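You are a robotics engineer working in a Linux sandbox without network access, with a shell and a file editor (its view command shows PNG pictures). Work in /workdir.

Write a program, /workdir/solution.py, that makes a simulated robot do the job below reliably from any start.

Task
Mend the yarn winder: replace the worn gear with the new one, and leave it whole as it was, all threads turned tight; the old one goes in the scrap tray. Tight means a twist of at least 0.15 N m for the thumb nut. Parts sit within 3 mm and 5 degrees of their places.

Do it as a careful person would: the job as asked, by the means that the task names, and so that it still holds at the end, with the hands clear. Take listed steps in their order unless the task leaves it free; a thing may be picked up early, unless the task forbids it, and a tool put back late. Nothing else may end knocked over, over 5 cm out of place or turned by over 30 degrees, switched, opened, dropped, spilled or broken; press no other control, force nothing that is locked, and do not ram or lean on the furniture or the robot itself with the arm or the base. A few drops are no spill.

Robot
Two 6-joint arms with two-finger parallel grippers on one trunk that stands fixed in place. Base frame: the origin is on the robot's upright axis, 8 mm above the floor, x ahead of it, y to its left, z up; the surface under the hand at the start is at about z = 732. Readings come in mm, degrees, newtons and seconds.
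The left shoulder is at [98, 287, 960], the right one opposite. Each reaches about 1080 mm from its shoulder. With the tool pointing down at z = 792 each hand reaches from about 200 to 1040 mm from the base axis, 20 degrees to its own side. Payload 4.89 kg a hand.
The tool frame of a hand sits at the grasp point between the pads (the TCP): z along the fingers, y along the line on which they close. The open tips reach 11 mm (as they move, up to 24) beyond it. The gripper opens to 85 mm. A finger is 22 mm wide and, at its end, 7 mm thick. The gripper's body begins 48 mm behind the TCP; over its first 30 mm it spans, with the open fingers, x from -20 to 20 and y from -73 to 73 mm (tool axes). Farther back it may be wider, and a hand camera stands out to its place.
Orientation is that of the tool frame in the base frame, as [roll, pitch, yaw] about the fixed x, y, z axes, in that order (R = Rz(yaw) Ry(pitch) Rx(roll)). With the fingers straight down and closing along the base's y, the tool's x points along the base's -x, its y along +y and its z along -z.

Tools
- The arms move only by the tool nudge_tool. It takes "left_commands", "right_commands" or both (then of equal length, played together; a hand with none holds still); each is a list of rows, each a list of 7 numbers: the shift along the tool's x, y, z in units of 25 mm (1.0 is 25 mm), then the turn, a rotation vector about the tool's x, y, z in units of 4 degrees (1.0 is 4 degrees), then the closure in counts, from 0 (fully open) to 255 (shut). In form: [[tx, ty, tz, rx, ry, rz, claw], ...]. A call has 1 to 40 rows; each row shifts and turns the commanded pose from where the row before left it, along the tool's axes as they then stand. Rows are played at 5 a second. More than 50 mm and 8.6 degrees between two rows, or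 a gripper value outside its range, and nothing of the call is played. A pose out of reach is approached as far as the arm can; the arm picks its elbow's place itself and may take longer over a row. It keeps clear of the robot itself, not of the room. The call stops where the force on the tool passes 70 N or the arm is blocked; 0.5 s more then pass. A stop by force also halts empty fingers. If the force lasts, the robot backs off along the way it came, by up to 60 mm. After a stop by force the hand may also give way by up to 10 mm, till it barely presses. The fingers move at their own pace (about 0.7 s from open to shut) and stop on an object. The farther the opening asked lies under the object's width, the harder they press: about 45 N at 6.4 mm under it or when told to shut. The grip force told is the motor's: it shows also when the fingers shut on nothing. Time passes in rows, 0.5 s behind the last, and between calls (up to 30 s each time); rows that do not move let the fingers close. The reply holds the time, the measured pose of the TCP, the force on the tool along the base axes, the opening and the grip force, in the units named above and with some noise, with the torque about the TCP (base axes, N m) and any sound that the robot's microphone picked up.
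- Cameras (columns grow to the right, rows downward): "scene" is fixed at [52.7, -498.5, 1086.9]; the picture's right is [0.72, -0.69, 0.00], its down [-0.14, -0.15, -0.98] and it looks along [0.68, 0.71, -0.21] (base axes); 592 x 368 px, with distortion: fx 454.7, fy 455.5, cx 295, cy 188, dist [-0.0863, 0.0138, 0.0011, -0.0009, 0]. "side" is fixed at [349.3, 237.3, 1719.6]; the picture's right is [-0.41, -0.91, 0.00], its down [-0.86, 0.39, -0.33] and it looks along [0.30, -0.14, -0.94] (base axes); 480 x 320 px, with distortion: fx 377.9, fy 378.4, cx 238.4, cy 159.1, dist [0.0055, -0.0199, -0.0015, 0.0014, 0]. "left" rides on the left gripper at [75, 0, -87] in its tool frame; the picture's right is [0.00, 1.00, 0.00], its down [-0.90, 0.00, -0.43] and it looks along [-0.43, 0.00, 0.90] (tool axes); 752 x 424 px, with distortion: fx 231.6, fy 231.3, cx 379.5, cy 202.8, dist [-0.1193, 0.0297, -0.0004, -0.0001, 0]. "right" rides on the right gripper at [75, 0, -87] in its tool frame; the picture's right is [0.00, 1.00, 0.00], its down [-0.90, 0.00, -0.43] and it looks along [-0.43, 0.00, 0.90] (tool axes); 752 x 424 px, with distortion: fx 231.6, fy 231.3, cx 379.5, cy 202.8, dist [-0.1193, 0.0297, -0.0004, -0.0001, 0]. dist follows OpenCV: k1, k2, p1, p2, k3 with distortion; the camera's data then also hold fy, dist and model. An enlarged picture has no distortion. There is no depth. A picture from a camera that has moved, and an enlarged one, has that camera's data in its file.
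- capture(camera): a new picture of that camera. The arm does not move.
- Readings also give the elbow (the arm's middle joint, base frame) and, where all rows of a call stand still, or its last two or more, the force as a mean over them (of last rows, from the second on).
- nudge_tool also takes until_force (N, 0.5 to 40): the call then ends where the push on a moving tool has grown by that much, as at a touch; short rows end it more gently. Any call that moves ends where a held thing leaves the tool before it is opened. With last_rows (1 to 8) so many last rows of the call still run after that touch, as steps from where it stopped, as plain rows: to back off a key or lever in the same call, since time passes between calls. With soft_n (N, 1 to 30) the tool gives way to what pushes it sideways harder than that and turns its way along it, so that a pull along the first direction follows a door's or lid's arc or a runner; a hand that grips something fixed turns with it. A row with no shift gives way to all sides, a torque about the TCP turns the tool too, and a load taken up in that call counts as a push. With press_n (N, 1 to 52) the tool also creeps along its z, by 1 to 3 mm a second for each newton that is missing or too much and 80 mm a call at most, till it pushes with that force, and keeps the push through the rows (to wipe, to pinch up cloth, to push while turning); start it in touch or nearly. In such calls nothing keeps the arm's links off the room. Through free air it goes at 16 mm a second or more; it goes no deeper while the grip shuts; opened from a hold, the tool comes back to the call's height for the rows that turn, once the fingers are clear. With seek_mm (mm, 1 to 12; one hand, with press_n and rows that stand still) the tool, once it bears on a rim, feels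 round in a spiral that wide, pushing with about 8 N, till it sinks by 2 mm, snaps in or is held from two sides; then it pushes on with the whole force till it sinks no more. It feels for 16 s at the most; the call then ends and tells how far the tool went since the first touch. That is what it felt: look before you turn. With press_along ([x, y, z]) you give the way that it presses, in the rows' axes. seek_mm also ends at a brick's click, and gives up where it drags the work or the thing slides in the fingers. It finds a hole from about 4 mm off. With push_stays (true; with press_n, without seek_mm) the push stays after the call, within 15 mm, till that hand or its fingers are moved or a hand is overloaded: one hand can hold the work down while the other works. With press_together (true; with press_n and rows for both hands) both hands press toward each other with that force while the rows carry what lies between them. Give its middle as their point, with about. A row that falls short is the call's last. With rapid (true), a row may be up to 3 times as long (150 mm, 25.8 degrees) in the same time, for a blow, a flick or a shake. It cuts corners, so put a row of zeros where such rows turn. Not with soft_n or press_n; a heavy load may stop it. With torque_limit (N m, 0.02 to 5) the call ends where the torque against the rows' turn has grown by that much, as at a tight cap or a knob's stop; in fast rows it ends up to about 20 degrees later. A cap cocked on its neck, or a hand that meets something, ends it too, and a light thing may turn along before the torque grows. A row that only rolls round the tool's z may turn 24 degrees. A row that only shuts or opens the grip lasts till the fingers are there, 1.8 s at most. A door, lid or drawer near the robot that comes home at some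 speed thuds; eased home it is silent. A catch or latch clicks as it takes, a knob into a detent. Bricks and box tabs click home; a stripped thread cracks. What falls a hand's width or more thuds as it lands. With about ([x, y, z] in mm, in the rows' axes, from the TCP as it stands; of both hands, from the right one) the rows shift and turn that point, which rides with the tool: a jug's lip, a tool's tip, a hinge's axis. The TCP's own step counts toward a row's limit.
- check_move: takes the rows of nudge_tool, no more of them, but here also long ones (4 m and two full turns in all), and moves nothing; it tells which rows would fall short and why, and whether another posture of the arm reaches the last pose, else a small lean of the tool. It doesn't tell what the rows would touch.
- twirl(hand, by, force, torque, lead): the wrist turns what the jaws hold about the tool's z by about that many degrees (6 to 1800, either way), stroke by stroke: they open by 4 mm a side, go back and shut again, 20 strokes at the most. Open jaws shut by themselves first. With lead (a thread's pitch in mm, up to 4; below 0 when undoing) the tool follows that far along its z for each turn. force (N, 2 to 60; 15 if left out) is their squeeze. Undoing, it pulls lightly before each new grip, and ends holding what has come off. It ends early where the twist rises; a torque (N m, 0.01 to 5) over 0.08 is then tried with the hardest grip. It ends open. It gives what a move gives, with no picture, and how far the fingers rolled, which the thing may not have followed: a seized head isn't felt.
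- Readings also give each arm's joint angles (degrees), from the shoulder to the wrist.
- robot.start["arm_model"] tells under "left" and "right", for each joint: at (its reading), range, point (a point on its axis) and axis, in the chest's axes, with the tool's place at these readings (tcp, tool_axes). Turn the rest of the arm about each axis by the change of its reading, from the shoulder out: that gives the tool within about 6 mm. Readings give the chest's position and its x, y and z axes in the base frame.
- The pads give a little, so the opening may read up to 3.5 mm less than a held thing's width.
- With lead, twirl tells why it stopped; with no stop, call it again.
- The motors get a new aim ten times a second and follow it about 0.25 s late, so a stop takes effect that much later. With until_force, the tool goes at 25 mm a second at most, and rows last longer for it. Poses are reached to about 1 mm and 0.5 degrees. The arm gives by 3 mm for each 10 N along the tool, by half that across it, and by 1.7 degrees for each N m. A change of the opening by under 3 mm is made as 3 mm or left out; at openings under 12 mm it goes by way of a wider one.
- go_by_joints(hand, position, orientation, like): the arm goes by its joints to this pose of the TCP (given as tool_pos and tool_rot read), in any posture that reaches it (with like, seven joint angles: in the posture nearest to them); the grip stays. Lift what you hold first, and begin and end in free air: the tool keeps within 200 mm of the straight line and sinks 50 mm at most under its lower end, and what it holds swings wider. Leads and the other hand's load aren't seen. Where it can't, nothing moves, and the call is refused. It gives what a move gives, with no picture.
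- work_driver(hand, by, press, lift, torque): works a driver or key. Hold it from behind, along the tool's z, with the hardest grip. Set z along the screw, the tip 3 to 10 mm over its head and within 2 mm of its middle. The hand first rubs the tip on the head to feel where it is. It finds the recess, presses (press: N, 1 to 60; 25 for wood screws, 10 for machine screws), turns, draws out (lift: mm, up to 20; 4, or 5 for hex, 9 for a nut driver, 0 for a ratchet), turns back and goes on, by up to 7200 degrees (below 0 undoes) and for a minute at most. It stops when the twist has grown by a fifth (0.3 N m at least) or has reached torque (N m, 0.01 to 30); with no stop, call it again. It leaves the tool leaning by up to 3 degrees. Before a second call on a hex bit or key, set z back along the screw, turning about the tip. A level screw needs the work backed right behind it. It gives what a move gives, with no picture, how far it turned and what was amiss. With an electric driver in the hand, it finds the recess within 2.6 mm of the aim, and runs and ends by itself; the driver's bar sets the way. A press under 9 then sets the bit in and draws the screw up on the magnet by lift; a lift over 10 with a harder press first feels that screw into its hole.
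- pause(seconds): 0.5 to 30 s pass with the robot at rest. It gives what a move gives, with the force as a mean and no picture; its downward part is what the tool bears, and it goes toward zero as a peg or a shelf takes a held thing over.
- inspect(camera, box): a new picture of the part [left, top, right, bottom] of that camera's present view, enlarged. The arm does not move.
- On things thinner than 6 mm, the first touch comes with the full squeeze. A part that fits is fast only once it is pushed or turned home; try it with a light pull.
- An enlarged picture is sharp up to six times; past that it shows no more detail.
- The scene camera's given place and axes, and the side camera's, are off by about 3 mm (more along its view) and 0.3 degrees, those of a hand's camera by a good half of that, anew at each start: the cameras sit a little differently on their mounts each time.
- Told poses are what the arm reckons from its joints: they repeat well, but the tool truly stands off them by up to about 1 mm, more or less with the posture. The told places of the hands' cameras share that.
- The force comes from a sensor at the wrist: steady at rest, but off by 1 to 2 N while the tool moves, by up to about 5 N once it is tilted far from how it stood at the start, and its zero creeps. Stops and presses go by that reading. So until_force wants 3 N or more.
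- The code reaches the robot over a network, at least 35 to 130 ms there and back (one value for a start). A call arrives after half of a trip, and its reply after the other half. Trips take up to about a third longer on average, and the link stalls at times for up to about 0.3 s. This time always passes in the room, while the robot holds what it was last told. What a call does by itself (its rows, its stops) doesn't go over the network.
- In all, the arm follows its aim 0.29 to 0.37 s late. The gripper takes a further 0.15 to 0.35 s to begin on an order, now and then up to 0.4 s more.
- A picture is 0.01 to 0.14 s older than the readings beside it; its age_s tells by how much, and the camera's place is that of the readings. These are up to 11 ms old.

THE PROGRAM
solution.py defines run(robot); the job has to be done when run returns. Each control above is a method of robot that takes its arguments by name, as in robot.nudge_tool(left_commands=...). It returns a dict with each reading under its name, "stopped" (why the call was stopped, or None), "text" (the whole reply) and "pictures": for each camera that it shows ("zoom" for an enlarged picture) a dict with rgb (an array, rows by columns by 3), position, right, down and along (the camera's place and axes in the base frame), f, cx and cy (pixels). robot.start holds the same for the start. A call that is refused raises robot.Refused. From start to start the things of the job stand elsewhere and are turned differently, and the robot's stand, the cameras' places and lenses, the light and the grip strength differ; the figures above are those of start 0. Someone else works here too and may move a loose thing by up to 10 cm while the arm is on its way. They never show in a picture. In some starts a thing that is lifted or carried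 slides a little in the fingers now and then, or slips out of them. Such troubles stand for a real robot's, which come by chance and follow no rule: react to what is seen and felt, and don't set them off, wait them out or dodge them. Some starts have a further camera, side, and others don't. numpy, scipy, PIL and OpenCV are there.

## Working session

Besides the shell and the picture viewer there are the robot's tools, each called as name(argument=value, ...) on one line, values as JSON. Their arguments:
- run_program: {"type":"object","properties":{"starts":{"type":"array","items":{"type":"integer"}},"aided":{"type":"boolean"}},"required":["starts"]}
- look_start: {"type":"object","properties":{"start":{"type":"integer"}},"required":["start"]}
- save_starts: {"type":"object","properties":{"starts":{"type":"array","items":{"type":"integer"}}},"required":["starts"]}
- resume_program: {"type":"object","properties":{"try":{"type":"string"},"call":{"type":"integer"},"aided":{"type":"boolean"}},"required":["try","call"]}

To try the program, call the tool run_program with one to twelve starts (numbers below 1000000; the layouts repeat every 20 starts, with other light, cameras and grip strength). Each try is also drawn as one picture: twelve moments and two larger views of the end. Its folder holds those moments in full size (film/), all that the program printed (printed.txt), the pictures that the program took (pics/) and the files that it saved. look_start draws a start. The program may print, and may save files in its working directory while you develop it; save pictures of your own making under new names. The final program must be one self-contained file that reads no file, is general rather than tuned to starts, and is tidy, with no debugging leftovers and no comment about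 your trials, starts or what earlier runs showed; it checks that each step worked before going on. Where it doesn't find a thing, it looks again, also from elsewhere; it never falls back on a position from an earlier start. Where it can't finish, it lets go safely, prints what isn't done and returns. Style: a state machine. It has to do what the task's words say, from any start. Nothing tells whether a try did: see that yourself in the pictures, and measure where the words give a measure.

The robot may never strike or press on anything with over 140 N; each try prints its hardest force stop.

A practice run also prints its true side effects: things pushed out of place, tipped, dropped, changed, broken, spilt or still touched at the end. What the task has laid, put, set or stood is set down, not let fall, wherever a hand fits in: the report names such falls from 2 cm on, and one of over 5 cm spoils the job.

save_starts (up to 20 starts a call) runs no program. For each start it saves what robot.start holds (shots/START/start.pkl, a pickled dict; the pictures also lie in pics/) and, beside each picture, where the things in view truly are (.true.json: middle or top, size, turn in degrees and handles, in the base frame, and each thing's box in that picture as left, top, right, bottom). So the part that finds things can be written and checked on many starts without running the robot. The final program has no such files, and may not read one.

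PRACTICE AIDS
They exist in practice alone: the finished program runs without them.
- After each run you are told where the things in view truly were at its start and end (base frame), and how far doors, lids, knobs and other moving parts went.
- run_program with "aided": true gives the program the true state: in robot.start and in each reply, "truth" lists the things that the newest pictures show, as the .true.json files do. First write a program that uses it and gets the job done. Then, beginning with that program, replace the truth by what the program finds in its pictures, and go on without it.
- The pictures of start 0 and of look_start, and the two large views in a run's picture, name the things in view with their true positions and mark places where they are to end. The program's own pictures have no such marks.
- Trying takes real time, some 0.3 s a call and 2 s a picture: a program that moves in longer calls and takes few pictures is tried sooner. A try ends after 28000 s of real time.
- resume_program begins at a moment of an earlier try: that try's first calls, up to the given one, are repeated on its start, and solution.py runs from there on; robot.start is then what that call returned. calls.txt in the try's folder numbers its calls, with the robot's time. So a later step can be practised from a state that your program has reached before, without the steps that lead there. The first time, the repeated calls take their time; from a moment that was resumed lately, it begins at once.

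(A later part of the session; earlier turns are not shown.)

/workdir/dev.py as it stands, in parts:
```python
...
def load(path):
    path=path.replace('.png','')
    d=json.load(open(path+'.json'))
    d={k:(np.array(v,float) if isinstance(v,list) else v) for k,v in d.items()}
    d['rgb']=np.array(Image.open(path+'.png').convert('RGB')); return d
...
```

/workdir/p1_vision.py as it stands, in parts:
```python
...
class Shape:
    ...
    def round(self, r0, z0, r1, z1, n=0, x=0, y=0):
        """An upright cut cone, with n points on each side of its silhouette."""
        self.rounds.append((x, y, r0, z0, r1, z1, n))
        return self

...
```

```bash
cd /workdir && sed -n 520,800p p2_job.py; cat p3_dev.py; cat build.sh
```

```text
    # -------- states: taking

    def grasp(self):
        arm, thing, grasp = self.arm, self.thing, self.grasp_pose()
        above = grasp.at_height(thing.pose.z + thing.height + 28)
        arm.play(arm.jaws(thing.grip_width + 12) + arm.way(above, pace=20))
        if arm.play(arm.way(grasp, pace=5), until_force=5):
            raise Trouble("the fingers touched something on the way down")
        pose = self.spot(arm.look(thing.middle, thing.span), thing, thing.pose.p, 3, [thing.pose.z])
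        if pose is None or apart(pose.p, thing.pose.p) > 3:
            raise Trouble("it is no longer between the fingers")
        thing.pose = pose
        arm.settle(Pose(self.grasp_pose().p, grasp.R))
        arm.play(arm.jaws(0))
        if not self.gripping:
            raise Trouble(f"the fingers shut to {arm.width:.0f} mm")
        if thing.on_pin and self.aim is Aim.MOUNT and not thing.fastened:
            if thing.fixing is not Fixing.LOOSE:
                return State.SCREW_DOWN if thing.fixing is Fixing.THREAD else State.PRESS_HOME
        if thing.on_pin and thing.fixing is Fixing.THREAD:
            return State.UNSCREW
        self.hold = arm.pose.inv @ thing.pose
        return State.DRAW_OFF

    def swing_to(self, end):
        """Rows that open the jaws and roll the hand to one end (1 or -1) of its stroke."""
        arm = self.arm
        wrist = arm.reading("joint angles")[-1] - arm.pose.yaw
        middle = np.clip(wrist, -45, 45) - wrist
        return arm.jaws(self.thing.grip_width + 9) + arm.roll(middle + end * STROKE / 2 - arm.pose.yaw)

    def unscrew(self):
        """Turn the nut stroke by stroke, and feel with a light pull whether it has come off."""
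        arm, pull = self.arm, 3.5
        arm.play(self.swing_to(-1) + arm.wait(3))
        unloaded, back = arm.push, []
        for _ in range(int((self.thing.pin - self.thing.pose.z) / PITCH * 360 / STROKE) + 1):
            arm.play(back + arm.jaws(0) + arm.roll(STROKE, pitch=PITCH) + arm.rise(pull) + arm.wait(2))
            if not self.gripping:
                raise Trouble("the fingers lost it")
            if arm.push > unloaded - 3:
                self.hold = Pose(-self.thing.grip_height * UP)
                return State.DRAW_OFF
            back = arm.rise(-pull) + self.swing_to(-1)
        raise Trouble("it has not come off its thread")

    def draw_off(self):
        """Lift the thing slowly until it is clear of its shaft or stud."""
        arm, thing = self.arm, self.thing
        if thing.on_pin:
            rows = arm.rise(thing.pin + 8 - (arm.pose @ self.hold).z)
            guard = {} if thing.fixing is Fixing.SNAP else {"until_force": 20}
            if arm.play(rows, **guard) or not self.gripping:
                raise Trouble("it did not come off")
        thing.fastened, self.bound_for = False, self.aim
        return State.CARRY

    # -------- states: carrying

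    def over_goal(self):
        """The hand's pose with the thing a little above what it goes on or into."""
        top = {Aim.MOUNT: self.thing.pin, Aim.SCRAP: self.tray.height, Aim.ASIDE: 4}[self.bound_for]
        return self.hand_at_goal().raised(top + 12 - self.goal[2])

    def carry(self):
        arm, thing = self.arm, self.thing
        self.goal = self.destination(self.bound_for)
        here, there = arm.pose, self.over_goal()
        height = CARRY_HEIGHT - self.hold.z
        track = [upright(p, yaw).at_height(height) for p, yaw in
                 zip(np.linspace(here.p, there.p, 60), np.linspace(here.yaw, there.yaw, 60))]
        skyline = self.table.skyline(self.obstacles(), 8)
        room = min(self.table.clearance(skyline, hand_shape(arm.width), track),
                   self.table.clearance(skyline, thing.shape, [pose @ self.hold for pose in track]))
        height += max(0, 12 - room)
        arm.play(arm.way(here.at_height(height), there.at_height(height), there, pace=25))
        thing.pose = arm.pose @ self.hold
        return State.ALIGN

    def align(self):
        """See how the thing lies in the fingers and where it is to go, and line the two up."""
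        arm, thing = self.arm, self.thing
        picture = arm.look(thing.middle, thing.span)
        play = (1, 4, 4, 5, 0.3, thing.yaw_play)
        pads = Pose(-15 * UP)
        guesses = [picture.hand @ Pose(pads.p + z * UP, rotation((pitch, 0, 0))) @ pads.inv @ self.hold
                   for z in range(-9, 4, 3) for pitch in range(-24, 25, 6)]
        pose, score = picture.find(thing.shape, guesses, 8, play)[0]
        pose, score = picture.find(thing.shape, thing.turned(pose), 2, play)[0]
        if score < 0.4 or not self.gripping:
            raise Trouble("it does not show in the fingers")
        self.hold = picture.hand.inv @ pose
        if self.bound_for is Aim.MOUNT:
            if self.hold.tilt > 8 or np.linalg.norm(self.hold((0, 0, thing.grip_height))) > 8:
                raise Trouble("it has slid too far in the fingers")
            winder, _ = picture.fit(self.winder_shape(), Pose(), (0.5, 0.5, 0.1, 0, 0, 0.05), start=1.5)
            arm.frame = arm.frame @ upright(winder.p, winder.yaw)
        if self.bound_for is Aim.SCRAP:
            tray = self.spot(arm.look(self.tray.middle, 200), self.tray, self.tray.pose.p, 110, [0])
            if tray is None:
                raise Trouble("the tray is not under the hand")
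            self.tray.pose = tray.at_height(0)
            if apart(tray.p, self.goal) > 8:
                return State.CARRY
        arm.settle(self.over_goal().raised(-8))
        return State.SLIP_ON if self.bound_for is Aim.MOUNT else State.SET_DOWN

    # -------- states: putting

    def lower(self):
        """Go down until the thing bears on something; tells how far it then is over its goal."""
        arm = self.arm
        arm.play(arm.rise(self.goal[2] - 7 - (arm.pose @ self.hold).z, pace=2.5), until_force=4)
        if not self.gripping:
            raise Trouble("the fingers lost it")
        return (arm.pose @ self.hold).z - self.goal[2]

    def set_down(self):
        if self.lower() > 3 and self.lower() > 3:
            self.table.rule_out(self.thing.shape, Pose(self.goal))
            return State.CARRY
        return State.LET_GO

    def slip_on(self):
        """Lower the thing onto its shaft or stud, feeling for the hole where it bears on a rim."""
        arm, thing = self.arm, self.thing
        allowed = {Fixing.LOOSE: 1.5, Fixing.SNAP: 5, Fixing.THREAD: 9}[thing.fixing]
        for _ in range(4):
            if self.lower() < allowed:
                return State.PRESS_HOME if thing.fixing is Fixing.SNAP else State.LET_GO
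            arm.play(arm.wait(3), press_n=8, seek_mm=4)
        return State.CARRY

    def press_home(self):
        arm = self.arm
        arm.heard = ""
        for _ in range(14):
            arm.play(arm.rise(-3, pace=2))
            if "snap" in arm.heard or arm.push > 52:
                self.thing.fastened, self.thing.pose, self.hold = True, self.thing.seat, None
                break
        return State.LET_GO

    def screw_down(self):
        """Run the nut down with a light grip, which slips before the thread can come to harm."""
        arm, thing = self.arm, self.thing
        press, back = 1, []
        for _ in range(int((thing.pose.z - thing.seat.z) / PITCH * 360 / STROKE) + 2):
            arm.play(back + self.swing_to(1) + arm.jaws(thing.grip_width - 3) + arm.rise(-press))
            if not self.gripping:
                raise Trouble("the fingers lost it")
            if arm.play(arm.roll(-STROKE, pitch=PITCH), torque_limit=0.1):
                return State.TIGHTEN
            thing.pose = thing.pose.raised(-PITCH * STROKE / 360)
            back = arm.rise(press)
        return State.LET_GO

    def tighten(self):
        """Give the nut a slow last twist and read the torque with the hand at rest."""
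        arm, thing = self.arm, self.thing
        arm.play(self.swing_to(0) + arm.wait(3))
        unloaded = arm.twist
        arm.play(arm.jaws(0) + arm.wait(1))
        for _ in range(3):
            missing = TIGHT - (arm.twist - unloaded)
            arm.play(arm.roll(-19, pace=0.5, pitch=PITCH), torque_limit=float(max(missing, 0.05)))
            arm.play(arm.wait(3))
            if arm.twist - unloaded > TIGHT:
                thing.fastened, thing.pose = True, thing.seat
                break
        return State.LET_GO

    def let_go(self):
        """Ease off, open the fingers and draw them up over the thing."""
        arm, thing = self.arm, self.thing
        for _ in range(4):
            if abs(arm.push) > 8:
                arm.play(arm.rise(0.3 * arm.push))
        if self.hold is not None:
            pose = arm.pose @ self.hold
            thing.pose, self.hold = upright(pose.p, pose.yaw), None
        rows = arm.jaws(max(thing.grip_width, min(arm.width, 70)) + 12)
        arm.play(rows + arm.rise(thing.height + 36 - thing.grip_height, pace=15))
        return State.LOOK

    # -------- states: ending

    def next_step(self):
        if len(self.steps) == 1:
            return State.FINAL_CHECK
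        self.steps.pop(0)
        self.states_left, self.last_trouble = STATES_PER_STEP, "it did not end up in its place"
        return State.LOOK

    def final_check(self):
        """Look over the tray and the whole winder once more, then take the hands away."""
        amiss = []
        if self.find_tray():
            picture = self.arm.look(self.tray.middle, 75)
            if self.spot(picture, self.worn, self.tray.pose.p, 30, [4]) is None:
                amiss.append((self.worn, Aim.SCRAP))
        arm = self.choose_arm(np.zeros(3))
        arm.travel(arm.within_reach((0, 0, TRAVEL_HEIGHT)))
        picture = arm.look(np.array([0, 0, 60]), 98)
        for thing in self.rebuild[1:]:
            pose, score = picture.fit(thing.shape, thing.seat, (2, 2, 1, 0, 0, thing.yaw_play))
            if score < 0.35 or np.linalg.norm(pose.p - thing.seat.p) > 2.5:
                amiss.append((thing, Aim.MOUNT))
        if amiss:
            self.steps = amiss
            return State.LOOK
        arm.withdraw()
        print("The winder is mended, and the worn gear is in the scrap tray.")
        return State.DONE

    def recover(self):
        """Set a thing that is still held aside for a new grip, else get clear and look again."""
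        arm, thing = self.arm, self.thing
        arm.play(arm.wait(3))
        if not self.arms[0].calibrated:
            return State.FIND_WINDER
        if self.new.pose is None:
            return State.SURVEY
        if self.hold is not None:
            thing.pose = arm.pose @ self.hold
            if self.gripping and not thing.on_pin:
                if self.bound_for is not Aim.ASIDE:
                    self.bound_for = Aim.ASIDE
                    return State.CARRY
                arm.play(arm.rise(-thing.pose.z - 5), until_force=4)
            elif self.gripping:
                arm.play(arm.rise(thing.seat.z - thing.pose.z), until_force=10)
            else:
                thing.pose, self.hold = thing.seat if thing.on_pin else thing.pose.at_height(0), None
        return State.LET_GO if arm.pose.z < TRAVEL_HEIGHT else State.LOOK

    def give_up(self):
        print(f"Stopped: {self.last_trouble}.")
        print("Not done: " + "; ".join(aim.value.format(thing.name) for thing, aim in self.steps) + ".")
        arm = self.arm
        if self.hold is not None and self.gripping:
            arm.play(arm.rise(-(arm.pose @ self.hold).z - 5), until_force=4)
        if arm.pose.z < TRAVEL_HEIGHT:
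            self.let_go()
        arm.withdraw()
        return State.DONE


def run(robot):
    Job(robot).run()


# ================= development tail (not part of the final program)
import pickle as _pk, traceback as _tb, time as _tm
_LOG = []; _N = [0]; _ARM = [None]
def _log(*a): _LOG.append(" ".join(str(x) for x in a))
def _ps(q): return "None" if q is None else "(%.1f %.1f %.1f|%.1f %.1f %.1f)" % (*q.p, *rotvec(rotation(-q.yaw * UP) @ q.R)[:2], q.yaw)
class _Spy:
    def __init__(s, r): s.r = r; s.start = r.start; s.Refused = r.Refused; s.clock = 0
    def nudge_tool(s, **k):
        _N[0] += 1; r = s.r.nudge_tool(**k); s.clock = r["clock"]; return r
    def inspect(s, **k):
        _N[0] += 1; return s.r.inspect(**k)
_play = Arm.play
def _play2(s, rows, **g):
    try: return _play(s, rows, **g)
    finally:
        e = [l for l in s.reply["text"].split("\n") if not l.startswith(("left_", "right_", "chest", "clock", "stops so far")) and "joints allow" not in l]
        _log("     #%d %s t%.0f n%d" % (_N[0], s.side[0], s.reply["clock"], len(rows)), _ps(s.pose), "w%.1f" % s.width, "F", s.reading("force"), "T", s.twist, g or "", " | ".join(e).replace("; the commanded pose is now the measured one", "")[:200])
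Arm.play = _play2
_pinit = Picture.__init__; _PICS = {}
def _pinit2(s, data, pose, hand, fingers):
    _pinit(s, data, pose, hand, fingers); s.n = _N[0]
    _PICS[s.n] = dict(data={k: v for k, v in data.items() if k != "rgb"}, pose=(pose.p, pose.R), hand=(hand.p, hand.R), w=2 * (abs(fingers.blocks[1][1][0]) + 1.5), finds=[])
Picture.__init__ = _pinit2
_find = Picture.find
def _find2(s, shape, guesses, span, play):
    t = _tm.process_time(); r = _find(s, shape, guesses, span, play)
    _PICS[s.n]["finds"].append((len(shape.points), r[0][0].p, r[0][0].R, r[0][1]))
    _log("     @%d find pts%d g%d span%d cpu%.1f" % (s.n, len(shape.points), len(guesses), span, _tm.process_time() - t), _ps(r[0][0]), "score %.2f" % r[0][1], "other %.2f" % max([0] + [q[1] for q in r if apart(q[0].p, r[0][0].p) > 5]))
    return r
Picture.find = _find2
def _wrap(name):
    f = getattr(Job, name)
    def g(s):
        _log("%s  %s %s t%.0f" % (name.upper(), s.thing.name, s.aim.name, s.robot.clock)); fr = s.arm.frame; a = s.arm
        try: return f(s)
        except Exception as e: _log("  !!TROUBLE", repr(e)); raise
        finally:
            if name == "align": _log("   hold", _ps(s.hold), "frame change", _ps(fr.inv @ a.frame))
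            if name in ("find_winder", "final_check"): _log("   frames", [(_ps(a.frame), a.mount_error.round(2)) for a in s.arms])
    setattr(Job, name, g)
for _s in State:
    if _s is not State.DONE: _wrap(_s.name.lower())
def run(robot):
    spy = _Spy(robot)
    try: Job(spy).run()
    except Exception: _log(_tb.format_exc()); print(_tb.format_exc()[-600:])
    finally:
        print("t", spy.clock, "calls", _N[0]); open("log.txt", "w").write("\n".join(_LOG) + "\n"); _pk.dump(_PICS, open("pics.pkl", "wb"))
#!/bin/bash
cd /workdir; cat p1_vision.py p2_job.py > clean.py
if [ "$1" = dev ]; then cat clean.py p3_dev.py $2 > solution.py; else cp clean.py solution.py; fi
python3 -c "import solution" && wc -l solution.py
```

```bash
cd /workdir && head -c 14000 runs/010_start9/log.txt
```

```text
FIND_WINDER  winding cone ASIDE t0
     #1 l t2 n8 (-499.9 -230.3 300.2|-0.0 -0.1 -0.0) w85.0 F [-0.4, 0.2, 0.0] T 0.02  
     #2 r t4 n7 (-0.3 -20.4 319.6|0.0 -0.0 -0.0) w85.0 F [0.5, 0.0, 0.0] T 0.0  
     @3 find pts160 g1 span260 cpu0.8 (-116.8 110.2 50.0|0.0 0.0 0.0) score 0.59 other 0.37
     @3 find pts1040 g91 span5 cpu4.2 (-63.5 98.8 0.7|0.0 -0.0 -11.7) score 0.74 other 0.00
     #4 r t11 n5 (33.2 -32.9 175.1|-0.2 0.0 0.1) w85.0 F [0.1, 0.1, -0.4] T 0.0  
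     @5 find pts122 g11 span10 cpu0.1 (33.2 -34.1 178.2|-0.2 0.0 0.1) score 0.91 other 0.00
     @6 find pts1040 g9 span12 cpu1.7 (-0.1 0.4 -3.8|0.0 0.0 0.1) score 0.77 other 0.00
   frames [('(779.3 63.6 731.9|0.0 0.0 -101.6)', array([ 0.01,  1.11, -2.93])), ('(779.3 63.6 731.9|0.0 0.0 -101.6)', array([0., 0., 0.]))]
SURVEY  winding cone ASIDE t11
     #7 r t15 n5 (0.1 -140.3 300.1|0.1 0.1 -0.0) w85.0 F [1.7, 0.4, 0.2] T 0.01  
     #9 r t17 n7 (200.4 40.5 300.7|0.0 0.1 -0.0) w85.0 F [0.2, 0.6, -0.9] T 0.01  
     @10 find pts80 g18 span115 cpu1.6 (279.4 93.6 0.3|-0.0 0.0 -0.0) score 0.98 other 0.00
     #11 r t22 n12 (617.3 -210.6 301.3|0.1 0.1 -0.0) w85.0 F [-0.1, 0.1, 0.3] T 0.0  
     #12 l t25 n14 (-0.5 -0.3 173.9|-0.1 0.1 0.3) w85.0 F [-0.5, 0.9, -0.6] T -0.01  
     @13 find pts122 g11 span10 cpu0.1 (-3.5 -2.9 172.2|-0.1 0.1 0.3) score 0.95 other 0.00
     @14 find pts1040 g9 span12 cpu1.5 (0.5 -1.1 -0.3|0.0 0.0 0.1) score 0.82 other 0.00
     #15 l t29 n7 (-170.4 41.5 300.9|0.1 -0.1 -0.3) w85.0 F [0.4, -0.1, -0.5] T 0.0  
     @16 find pts208 g4 span115 cpu1.3 (-161.8 -1.7 0.0|-0.0 0.0 -8.0) score 0.23 other 0.00
     @17 find pts208 g4 span115 cpu1.1 (-162.8 -3.7 -0.0|-0.0 0.0 -0.1) score 0.25 other 0.00
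     @18 find pts208 g4 span115 cpu1.2 (18.7 -155.5 0.1|-0.0 0.0 -8.8) score 0.79 other 0.00
LOOK  winding cone ASIDE t29
     #19 l t35 n7 (54.7 -0.7 173.9|-0.0 0.2 0.2) w67.2 F [0.3, 0.6, -0.5] T -0.01  
     @20 find pts136 g1 span20 cpu0.1 (53.3 0.1 50.4|0.0 0.0 0.0) score 0.85 other 0.00
GRASP  winding cone ASIDE t35
     #21 l t36 n2 (52.9 0.8 161.8|-0.0 0.2 -0.3) w45.2 F [-0.3, 0.4, 0.0] T -0.01  
     #22 l t39 n10 (53.4 -0.5 112.7|-0.3 -0.2 0.2) w45.2 F [-0.1, 0.4, -0.3] T 0.01 {'until_force': 5} 
     @23 find pts136 g1 span3 cpu0.0 (53.9 0.2 50.1|0.0 0.0 0.0) score 0.82 other 0.00
     #24 l t40 n1 (54.0 0.2 111.7|0.4 -0.1 0.2) w45.2 F [-0.9, 0.5, -0.8] T 0.0  
     #25 l t41 n1 (54.0 0.1 112.4|-0.0 0.2 -0.3) w45.2 F [0.3, 1.2, -0.2] T 0.01  
     #26 l t43 n1 (53.8 0.1 112.5|-0.0 0.2 -0.3) w32.8 F [0.1, 1.6, 0.1] T 0.01  
DRAW_OFF  winding cone ASIDE t43
     #27 l t45 n9 (53.9 0.8 145.8|-0.0 0.2 -0.3) w32.8 F [-0.6, 1.1, -1.0] T 0.0  heard: pop
CARRY  winding cone ASIDE t45
     #28 l t48 n12 (120.5 -135.8 78.2|-0.4 0.1 0.1) w32.8 F [0.5, 0.6, -0.3] T -0.01  
ALIGN  winding cone ASIDE t48
     @29 find pts136 g45 span8 cpu0.3 (120.9 -136.7 15.2|-1.6 0.0 0.4) score 0.84 other 0.00
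     @29 find pts136 g1 span2 cpu0.0 (120.8 -136.8 15.3|-1.6 0.1 0.4) score 0.84 other 0.00
     #30 l t50 n1 (120.4 -135.7 70.7|1.5 -0.1 -0.1) w32.8 F [-0.3, 0.0, -0.7] T 0.03  
     #31 l t50 n1 (119.4 -135.2 70.2|1.1 0.2 0.0) w32.8 F [-0.2, 0.1, -0.3] T 0.0  
     #32 l t51 n1 (119.4 -135.3 70.3|1.1 0.2 0.0) w32.8 F [-0.1, 0.4, -0.3] T 0.0  
   hold (0.1 -0.7 -62.4|-1.1 -0.0 0.3) frame change (0.0 0.0 0.0|0.0 0.0 0.0)
SET_DOWN  winding cone ASIDE t51
     #33 l t53 n6 (120.0 -135.6 62.5|1.1 0.2 0.0) w32.8 F [0.0, 1.0, 0.5] T 0.01 {'until_force': 4} stopped in row 6 (left hand): the force on the tool changed by as much as was asked; the commanded pose now lies on the row's line, as far along as the tool got
LET_GO  winding cone ASIDE t53
     #34 l t55 n5 (120.0 -135.5 119.2|1.1 0.1 0.0) w45.2 F [0.4, 0.3, -0.5] T -0.01  
LOOK  winding cone ASIDE t55
     #35 l t57 n2 (120.0 -135.6 125.1|-0.0 -0.2 0.0) w67.2 F [-0.1, 0.4, -0.1] T -0.01  
     @36 find pts136 g1 span20 cpu0.0 (120.2 -135.3 0.2|0.0 0.0 0.0) score 0.90 other 0.00
NEXT_STEP  winding cone ASIDE t57
LOOK  right thumb nut ASIDE t57
     #37 l t61 n16 (-362.6 -407.5 301.0|-0.1 0.3 0.0) w67.2 F [0.1, 0.1, 0.2] T 0.0  
     #38 r t64 n16 (125.0 0.1 106.7|0.0 0.1 -0.0) w60.4 F [0.1, -0.1, -0.3] T 0.0  
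     @39 find pts106 g1 span20 cpu0.0 (124.9 -0.1 49.1|0.0 0.0 0.0) score 0.77 other 0.00
GRASP  right thumb nut ASIDE t64
     #40 r t66 n2 (125.1 0.1 93.4|-0.2 -0.3 -0.0) w38.4 F [-0.1, -0.1, -0.3] T 0.01  
     #41 r t67 n4 (124.6 0.5 76.6|0.1 0.1 -0.0) w38.4 F [0.2, 0.1, 0.0] T 0.01 {'until_force': 5} 
     @42 find pts106 g1 span3 cpu0.0 (125.1 -0.2 49.0|0.0 0.0 0.0) score 0.72 other 0.00
     #43 r t68 n1 (124.8 -0.7 77.5|0.1 0.1 -0.0) w38.4 F [0.8, 0.9, -0.4] T 0.02  
     #44 r t69 n1 (125.3 0.1 76.4|0.1 0.1 -0.0) w38.4 F [0.8, 0.2, 0.0] T 0.01  
     #45 r t70 n1 (125.6 0.1 77.5|-0.2 -0.3 -0.0) w38.4 F [0.7, 0.1, -0.3] T 0.02  
     #46 r t71 n1 (125.0 0.1 77.7|-0.2 -0.2 -0.0) w26.0 F [-0.4, -0.3, 0.1] T 0.0  
UNSCREW  right thumb nut ASIDE t71
     #47 r t74 n10 (125.3 0.2 77.7|0.2 -0.2 -120.0) w34.8 F [0.3, 0.2, -0.2] T 0.02  
     #48 r t79 n15 (125.1 -0.2 79.0|-0.0 0.2 120.3) w26.0 F [0.4, -0.7, -8.6] T 0.03  
     #49 r t84 n21 (124.8 -0.4 79.2|0.4 0.4 -155.0) w25.2 F [1.2, -5.7, 0.4] T -0.01  right hand out of reach, approached as far as the arm can: row 15 (row 15: joint 6 at its end (1 is at the shoulder); short by 2.0 mm and 16.0 degrees)
  !!TROUBLE Trouble('the right arm fell short')
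RECOVER  right thumb nut ASIDE t84
     #50 r t85 n3 (124.8 -0.4 79.2|0.5 0.4 -155.0) w25.2 F [1.4, -5.6, 0.2] T 0.0  
LET_GO  right thumb nut ASIDE t85
     #51 r t87 n3 (122.7 -2.0 104.0|0.4 0.3 -154.8) w38.0 F [0.6, -0.3, -0.4] T 0.0  
LOOK  right thumb nut ASIDE t87
     #52 r t89 n26 (122.3 -1.9 174.1|0.2 0.3 -154.8) w60.0 F [0.5, -0.3, -0.1] T 0.01  right hand out of reach, approached as far as the arm can: row 3 (row 3: joint 6 at its end (1 is at the shoulder); short by 1.0 mm and 7.0 degrees)
  !!TROUBLE Trouble('the right arm fell short')
RECOVER  right thumb nut ASIDE t89
     #53 r t90 n3 (122.3 -1.8 174.1|0.2 0.3 -154.8) w60.0 F [-0.1, -0.3, 0.1] T 0.01  
LET_GO  right thumb nut ASIDE t90
     #54 r t91 n3 (122.5 -1.8 198.5|0.2 0.3 -154.8) w72.0 F [-0.3, -0.3, -0.2] T 0.01  
LOOK  right thumb nut ASIDE t91
     #55 r t93 n24 (121.8 -3.0 198.5|0.0 0.8 -154.8) w60.0 F [0.3, -0.4, -0.3] T 0.02  right hand out of reach, approached as far as the arm can: row 1 (row 1: joint 6 at its end (1 is at the shoulder); short by 1.0 mm and 7.0 degrees)
  !!TROUBLE Trouble('the right arm fell short')
RECOVER  right thumb nut ASIDE t93
     #56 r t94 n3 (121.8 -3.0 198.5|0.0 0.8 -154.8) w60.0 F [0.6, -0.4, -0.3] T 0.02  
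LOOK  right thumb nut ASIDE t94
     #57 r t95 n24 (121.0 -2.4 198.4|0.0 0.8 -154.8) w60.0 F [0.1, -0.2, -0.3] T 0.01  right hand out of reach, approached as far as the arm can: row 1 (row 1: joint 6 at its end (1 is at the shoulder); short by 1.0 mm and 7.0 degrees)
  !!TROUBLE Trouble('the right arm fell short')
RECOVER  right thumb nut ASIDE t95
     #58 r t96 n3 (121.0 -2.4 198.4|0.0 0.8 -154.8) w60.0 F [0.1, -0.3, -0.5] T 0.01  
LOOK  right thumb nut ASIDE t96
     #59 r t97 n24 (120.2 -3.0 198.5|0.0 0.8 -154.8) w60.0 F [-0.2, -0.6, 0.0] T 0.01  right hand out of reach, approached as far as the arm can: row 1 (row 1: joint 6 at its end (1 is at the shoulder); short by 1.0 mm and 7.0 degrees)
  !!TROUBLE Trouble('the right arm fell short')
RECOVER  right thumb nut ASIDE t97
     #60 r t98 n3 (120.3 -3.0 198.5|0.0 0.8 -154.8) w60.0 F [-0.3, -0.2, -0.3] T 0.01  
LOOK  right thumb nut ASIDE t98
     #61 r t99 n24 (119.7 -3.9 198.5|0.0 0.8 -154.8) w60.0 F [0.0, -0.4, 0.0] T 0.0  right hand out of reach, approached as far as the arm can: row 1 (row 1: joint 6 at its end (1 is at the shoulder); short by 1.0 mm and 7.0 degrees)
  !!TROUBLE Trouble('the right arm fell short')
RECOVER  right thumb nut ASIDE t99
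     #62 r t100 n3 (119.7 -3.9 198.5|0.0 0.8 -154.8) w60.0 F [0.0, -0.4, -0.4] T 0.0  
LOOK  right thumb nut ASIDE t100
     #63 r t101 n24 (119.1 -3.5 197.4|0.2 1.4 -154.3) w60.0 F [0.3, 0.0, 0.0] T 0.01  right hand out of reach, approached as far as the arm can: row 1 (row 1: joint 6 at its end (1 is at the shoulder); short by 1.0 mm and 7.0 degrees)
  !!TROUBLE Trouble('the right arm fell short')
RECOVER  right thumb nut ASIDE t101
     #64 r t102 n3 (119.2 -3.6 197.5|0.2 1.4 -154.3) w60.0 F [0.4, -0.2, -0.3] T 0.01  
LOOK  right thumb nut ASIDE t102
     #65 r t103 n24 (117.8 -4.2 197.7|0.2 1.4 -154.3) w60.0 F [0.1, -0.4, 0.1] T 0.0  right hand out of reach, approached as far as the arm can: row 1 (row 1: joint 6 at its end (1 is at the shoulder); short by 1.0 mm and 7.0 degrees)
  !!TROUBLE Trouble('the right arm fell short')
RECOVER  right thumb nut ASIDE t103
     #66 r t104 n3 (117.8 -4.2 197.7|0.2 1.4 -154.3) w60.0 F [-0.1, 0.1, 0.1] T 0.0  
LOOK  right thumb nut ASIDE t104
     #67 r t105 n24 (117.8 -4.2 197.7|0.2 1.4 -154.3) w60.0 F [-0.1, -0.4, 0.1] T 0.0  right hand out of reach, approached as far as the arm can: row 1 (row 1: joint 6 at its end (1 is at the shoulder); short by 2.0 mm and 7.0 degrees)
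  !!TROUBLE Trouble('the right arm fell short')
RECOVER  right thumb nut ASIDE t105
     #68 r t106 n3 (117.8 -4.2 197.7|0.2 1.4 -154.3) w60.0 F [0.0, -0.3, -0.3] T 0.0  
LOOK  right thumb nut ASIDE t106
     #69 r t107 n24 (117.3 -4.8 197.7|0.2 1.4 -154.3) w60.0 F [-0.1, -0.7, -0.3] T 0.01  right hand out of reach, approached as far as the arm can: row 1 (row 1: joint 6 at its end (1 is at the shoulder); short by 2.0 mm and 7.0 degrees)
  !!TROUBLE Trouble('the right arm fell short')
RECOVER  right thumb nut ASIDE t107
     #70 r t108 n3 (117.4 -4.8 197.7|0.2 1.4 -154.3) w60.0 F [0.0, -0.8, 0.0] T 0.0  
LOOK  right thumb nut ASIDE t108
     #71 r t109 n24 (116.5 -5.5 197.8|0.2 1.4 -154.3) w60.0 F [0.4, 0.6, 0.1] T 0.01  right hand out of reach, approached as far as the arm can: row 1 (row 1: joint 6 at its end (1 is at the shoulder); short by 2.0 mm and 7.0 degrees)
  !!TROUBLE Trouble('the right arm fell short')
RECOVER  right thumb nut ASIDE t109
     #72 r t110 n3 (116.5 -5.5 197.8|0.2 1.4 -154.3) w60.0 F [0.2, 0.5, 0.1] T 0.01  
LOOK  right thumb nut ASIDE t110
     #73 r t111 n24 (115.8 -4.9 197.6|0.2 1.4 -154.3) w60.0 F [-0.3, 0.9, 0.1] T 0.0  right hand out of reach, approached as far as the arm can: row 1 (row 1: joint 6 at its end (1 is at the shoulder); short by 2.0 mm and 7.0 degrees)
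  !!TROUBLE Trouble('the right arm fell short')
RECOVER  right thumb nut ASIDE t111
     #74 r t113 n3 (115.9 -5.0 197.7|0.2 1.4 -154.3) w60.0 F [-0.1, 0.9, 0.1] T 0.0  
LOOK  right thumb nut ASIDE t113
     #75 r t113 n24 (115.2 -5.9 197.8|0.0 1.9 -153.8) w60.0 F [0.4, 0.1, -0.4] T 0.0  right hand out of reach, approached as far as the arm can: row 1 (row 1: joint 6 at its end (1 is at the shoulder); short by 2.0 mm and 7.0 degrees)
  !!TROUBLE Trouble('the right arm fell short')
RECOVER  right thumb nut ASIDE t113
     #76 r t115 n3 (115.1 -5.9 197.8|0.0 1.9 -153.8) w60.0 F [0.4, 0.0, -0.7] T 0.0  
LOOK  right thumb nut ASIDE t115
     #77 r t116 n24 (114.8 -6.6 198.0|0.0 1.9 -153.8) w60.0 F [0.4, -0.6, -0.1] T 0.01  right hand out of reach, approached as far as the arm can: row 1 (row 1: joint 6 at its end (1 is at the shoulder); short by 2.0 mm and 7.0 degrees)
  !!TROUBLE Trouble('the right arm fell short')
RECOVER  right thumb nut ASIDE t116
     #78 r t117 n3 (114.8 -6.6 198.0|0.0 1.9 -153.8) w60.0 F [0.2, -0.6, 0.1] T 0.01  
LOOK  right thumb nut ASIDE t117
     #79 r t118 n24 (114.8 -6.6 198.0|0.0 1.9 -153.8) w60.0 F [0.4, -0.3, -0.4] T 0.01  right hand out of reach, approached as far as the arm can: row 1 (row 1: joint 6 at its end (1 is at the shoulder); short by 2.0 mm and 7.0 degrees)
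  !!TROUBLE Trouble('the right arm fell short')
RECOVER  right thumb nut ASIDE t118
     #80 r t119 n3 (114.8 -6.6 198.0|0.0 1.9 -153.8) w60.0 F [0.5, -0.3, -0.3] T 0.0  
LOOK  right thumb nut ASIDE t119
     #81 r t120 n24 (113.0 -6.9 197.9|0.0 1.9 -153.8) w60.0 F [0.2, 0.0, -0.2] T 0.01  right hand out of reach, approached as far as the arm can: row 1 (row 1: joint 6 at its end (1 is at the shoulder); short by 2.0 mm and 7.0 degrees)
  !!TROUBLE Trouble('the right arm fell short')
RECOVER  right thumb nut ASIDE t120
     #82 r t121 n3 (113.1 -7.0 197.9|0.0 1.9 -153.8) w60.0 F [-0.1, -0.1, -0.2] T 0.02  
LOOK  right thumb nut ASIDE t121
     #83 r t122 n24 (112.4 -7.6 197.1|0.2 2.6 -153.8) w60.0 F [0.3, -0.2, 0.6] T 0.01  right hand out of reach, approached as far as the arm can: row 1 (row 1: joint 6 at its end (1 is at the shoulder); short by 2.0 mm and 7.0 degrees)
  !!TROUBLE Trouble('the right arm fell short')
RECOVER  right thumb nut ASIDE t122
     #84 r t123 n3 (112.4 -7.6 196.9|0.2 2.6 -153.8) w60.0 F [0.6, -0.3, 0.0] T 0.02  
LOOK  right thumb nut ASIDE t123
     #85 r t124 n24 (112.4 -7.6 197.0|0.2 2.6 -153.8) w60.0 F [0.2, -0.1, 0.5] T 0.02  right hand out of reach, approached as far as the arm can: row 1 (row 1: joint 6 at its end (1 is at the shoulder); short by 2.0 mm and 7.0 degrees)
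  !!TROUBLE Trouble('the right arm fell short')
RECOVER  right thumb nut ASIDE t124
     #86 r t125 n3 (112.4 -7.6 197.0|0.2 2.6 -153.8) w60.0 F [0.5, -0.3, 0.4] T 0.01  
LOOK  right thumb nut ASIDE t125
     #87 r t126 n24 (111.1 -8.0 196.7|0.2 2.6 -153.3) w60.0 F [0.3, -0.1, 0.1] T 0.0  right hand out of reach, approached as far as the arm can: row 1 (row 1: joint 6 at its end (1 is at the shoulder); short by 2.0 mm and 7.0 degrees)
  !!TROUBLE Trouble('the right arm fell short')
RECOVER  right thumb nut ASIDE t126
     #88 r t127 n3 (111.2 -7.9 196.8|0.2 2.6 -153.3) w60.0 F [0.1, 0.1, -0.4] T 0.0  
LOOK  right thumb nut ASIDE t127
     #89 r t128 n24 (111.2 -7.9 196.8|0.2 2.6 -153.3) w60.0 F [0.6, -0.1, 0.1] T 0.0  right hand out of reach, approached as far as the arm can: row 1 (row 1: joint 6 at its end (1 is at the shoulder); short by 2.0 mm and 7.0 degrees)
  !!TROUBLE Trouble('the right arm fell short')
```

```bash
cd /workdir && python3 -c "
import pickle,numpy as np
s=pickle.load(open('shots/9/start.pkl','rb'))
for k in ('left','right'):
    m=s['arm_model'][k]
    for kk,v in m.items(): print(k,kk,np.round(v,2).tolist() if not isinstance(v,str) else v)
"; grep -v '^     #' runs/010_start0/log.txt | cut -c1-150 | awk '/hand wheel/{p=1} {print}' | grep -A3 'hand wheel' | head -90
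```

```text
left at [5.46, 4.65, 0.01, 93.35, 98.01, 90.0, 5.46]
left range [[-170.0, 170.0], [-95.0, 112.0], [0.0, 0.0], [2.0, 164.0], [-66.0, 273.0], [-170.0, 170.0], [-175.0, 175.0]]
left point [[60.0, 420.0, 0.0], [46.9, 282.6, 0.0], [46.9, 282.6, 0.0], [93.6, 409.8, 423.6], [480.0, 372.8, 369.1], [467.9, 246.4, 369.1], [567.5, 236.9, 269.1]]
left axis [[0.0, 0.0, -1.0], [0.1, 1.0, 0.0], [0.0, 0.0, 0.0], [0.1, 1.0, 0.0], [-0.1, -1.0, 0.0], [1.0, -0.1, 0.0], [-0.0, 0.0, 1.0]]
LOOK  hand wheel ASIDE t144
     @64 find pts160 g30 span20 cpu0.6 (-54.5 -0.2 50.2|-0.0 -0.0 -0.1) score 0.81 other 0.00
GRASP  hand wheel ASIDE t148
     @67 find pts160 g30 span3 cpu0.2 (-54.6 -0.4 50.1|0.0 0.0 -0.0) score 0.83 other 0.00
DRAW_OFF  hand wheel ASIDE t156
CARRY  hand wheel ASIDE t159
ALIGN  hand wheel ASIDE t162
     @74 find pts160 g45 span8 cpu0.3 (-226.0 -59.1 15.8|-0.1 -0.0 -0.1) score 0.88 other 0.00
     @74 find pts160 g30 span2 cpu0.2 (-226.0 -59.1 15.9|-0.1 -0.1 -0.1) score 0.88 other 0.00
   hold (-0.1 -0.8 -34.5|-0.1 0.2 -0.1) frame change (0.0 0.0 0.0|0.0 0.0 0.0)
SET_DOWN  hand wheel ASIDE t164
LET_GO  hand wheel ASIDE t165
LOOK  hand wheel ASIDE t167
     @79 find pts160 g30 span20 cpu0.6 (-224.6 -60.1 0.3|-0.0 0.0 -0.2) score 0.90 other 0.00
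NEXT_STEP  hand wheel ASIDE t169
LOOK  left thumb nut ASIDE t169
     @81 find pts106 g1 span20 cpu0.0 (-125.6 -0.3 48.9|0.0 0.0 0.0) score 0.83 other 0.00
GRASP  left thumb nut ASIDE t172
--
LOOK  hand wheel MOUNT t506
     @242 find pts160 g30 span20 cpu0.7 (-224.2 -59.7 0.2|0.0 -0.0 -0.2) score 0.89 other 0.00
GRASP  hand wheel MOUNT t509
     @245 find pts160 g30 span3 cpu0.2 (-224.4 -60.0 0.1|0.0 -0.0 -0.1) score 0.88 other 0.00
DRAW_OFF  hand wheel MOUNT t517
CARRY  hand wheel MOUNT t517
ALIGN  hand wheel MOUNT t521
     @251 find pts160 g45 span8 cpu0.3 (-53.4 -0.2 87.9|-0.4 -0.5 -0.1) score 0.83 other 0.00
     @251 find pts160 g30 span2 cpu0.2 (-53.4 -0.2 87.9|-0.1 0.6 131.9) score 0.85 other 0.00
   hold (0.1 -0.5 -35.4|-0.2 0.4 132.1) frame change (0.5 0.0 0.0|0.0 0.0 0.0)
SLIP_ON  hand wheel MOUNT t526
PRESS_HOME  hand wheel MOUNT t538
LET_GO  hand wheel MOUNT t543
LOOK  hand wheel MOUNT t546
     @264 find pts160 g30 span20 cpu0.7 (-54.4 0.2 50.1|-0.0 0.0 -132.9) score 0.79 other 0.00
NEXT_STEP  hand wheel MOUNT t552
LOOK  right thumb nut MOUNT t552
     @266 find pts106 g1 span20 cpu0.0 (285.6 -29.8 0.5|0.0 0.0 0.0) score 0.84 other 0.00
GRASP  right thumb nut MOUNT t556Traceback (most recent call last):
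  File "<string>", line 6, in <module>
    for kk,v in m.items(): print(k,kk,np.round(v,2).tolist() if not isinstance(v,str) else v)
                                      ~~~~~~~~^^^^^
    return _wrapfunc(a, 'round', decimals=decimals, out=out)
    return _wrapit(obj, method, *args, **kwds)
    result = getattr(arr, method)(*args, **kwds)
numpy._core._exceptions._UFuncOutputCastingError: Cannot cast ufunc 'multiply' output from dtype('float64') to dtype('bool') with casting rule 'same_kind'
```

```bash
cd /workdir && grep -n -A16 '^UNSCREW' runs/010_start0/log.txt | cut -c1-170 | head -60
```

```text
59:UNSCREW  right thumb nut ASIDE t62
60-     #43 l t65 n10 (123.4 -0.4 76.8|0.1 0.4 -120.3) w34.8 F [-0.1, -0.3, 0.1] T -0.03  
61-     #44 l t69 n15 (125.0 -0.1 77.8|-0.3 0.4 120.1) w26.0 F [3.8, -5.8, -8.1] T -0.05  
62-     #45 l t77 n28 (124.9 -0.0 78.5|-0.3 0.4 119.9) w26.0 F [3.4, -4.9, -8.1] T -0.01  
63-     #46 l t84 n28 (125.0 -0.1 79.8|-0.3 0.3 120.0) w26.0 F [3.4, -5.7, -8.7] T -0.04  
64-     #47 l t92 n28 (124.8 -0.2 80.8|-0.4 0.2 119.9) w26.0 F [3.4, -5.7, -8.7] T -0.04  
65-     #48 l t100 n28 (124.9 -0.0 82.1|-0.3 0.3 120.4) w26.0 F [3.2, -7.2, -9.5] T -0.02  
66-     #49 l t107 n28 (125.0 -0.0 83.4|-0.3 0.2 119.9) w26.0 F [3.4, -5.7, -8.0] T -0.04  
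67-     #50 l t115 n28 (125.1 -0.0 84.4|-0.3 0.2 119.8) w26.0 F [2.4, -6.1, -5.8] T -0.04  
68-     #51 l t122 n28 (125.0 -0.0 85.6|-0.3 0.2 120.1) w26.0 F [2.9, -6.1, -6.3] T -0.02  
69-     #52 l t130 n28 (123.5 -0.1 90.2|-0.1 -0.1 119.7) w26.0 F [1.0, -0.9, -0.6] T -0.01  
70-DRAW_OFF  right thumb nut ASIDE t130
71-     #53 l t131 n2 (123.7 -0.3 96.0|-0.1 -0.1 119.6) w26.0 F [0.0, -0.4, -0.5] T -0.01 {'until_force': 20} 
72-CARRY  right thumb nut ASIDE t131
73-     #54 l t136 n22 (285.0 -28.7 45.1|0.1 -0.1 0.0) w26.0 F [0.9, -0.7, -0.2] T 0.03  
74-ALIGN  right thumb nut ASIDE t136
75-     @55 find pts106 g45 span8 cpu0.2 (285.0 -28.9 16.4|-1.0 -0.2 0.0) score 0.69 other 0.00
--
125:UNSCREW  left thumb nut ASIDE t177
126-     #86 l t180 n10 (-125.7 -0.0 76.5|0.1 0.1 -120.0) w34.8 F [1.2, -0.5, 0.1] T 0.01  
127-     #87 l t184 n15 (-125.6 -0.3 77.4|-0.1 0.2 120.0) w26.0 F [0.7, -1.2, -11.3] T 0.03  
128-     #88 l t192 n28 (-125.5 -0.6 78.5|-0.1 0.1 120.0) w26.0 F [1.3, -1.0, -11.7] T 0.0  
129-     #89 l t200 n28 (-125.4 -0.5 79.7|-0.2 0.2 120.2) w26.0 F [1.3, -1.5, -11.9] T 0.01  
130-     #90 l t207 n28 (-125.8 -0.8 80.6|-0.2 0.1 119.9) w26.0 F [1.6, -0.9, -11.9] T 0.01  
131-     #91 l t215 n28 (-125.5 -0.6 82.0|-0.3 0.1 119.8) w26.0 F [1.2, -0.9, -8.8] T 0.0  
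132-     #92 l t222 n28 (-125.6 -0.6 83.1|-0.1 0.3 120.4) w26.0 F [1.1, -1.7, -10.9] T 0.0  
133-     #93 l t230 n28 (-125.6 -0.6 84.3|-0.3 0.1 119.8) w26.0 F [0.6, -0.6, -8.4] T 0.01  
134-     #94 l t237 n28 (-125.5 -0.7 85.5|-0.1 0.2 120.1) w26.0 F [0.9, -0.9, -8.9] T 0.0  
135-     #95 l t245 n28 (-125.5 -0.3 89.9|-0.2 0.2 119.9) w26.0 F [0.7, -1.0, -0.3] T 0.01  
136-DRAW_OFF  left thumb nut ASIDE t245
137-     #96 l t246 n2 (-125.6 -0.3 95.7|-0.2 0.2 119.9) w26.0 F [1.0, -1.2, -0.1] T -0.02 {'until_force': 20} 
138-CARRY  left thumb nut ASIDE t246
139-     #97 l t251 n22 (-194.9 -149.7 43.7|0.3 0.2 0.4) w26.0 F [0.3, -0.4, -0.4] T -0.01  
140-ALIGN  left thumb nut ASIDE t251
141-     @98 find pts106 g45 span8 cpu0.2 (-194.9 -149.4 14.3|-0.5 0.2 0.4) score 0.70 other 0.00
```

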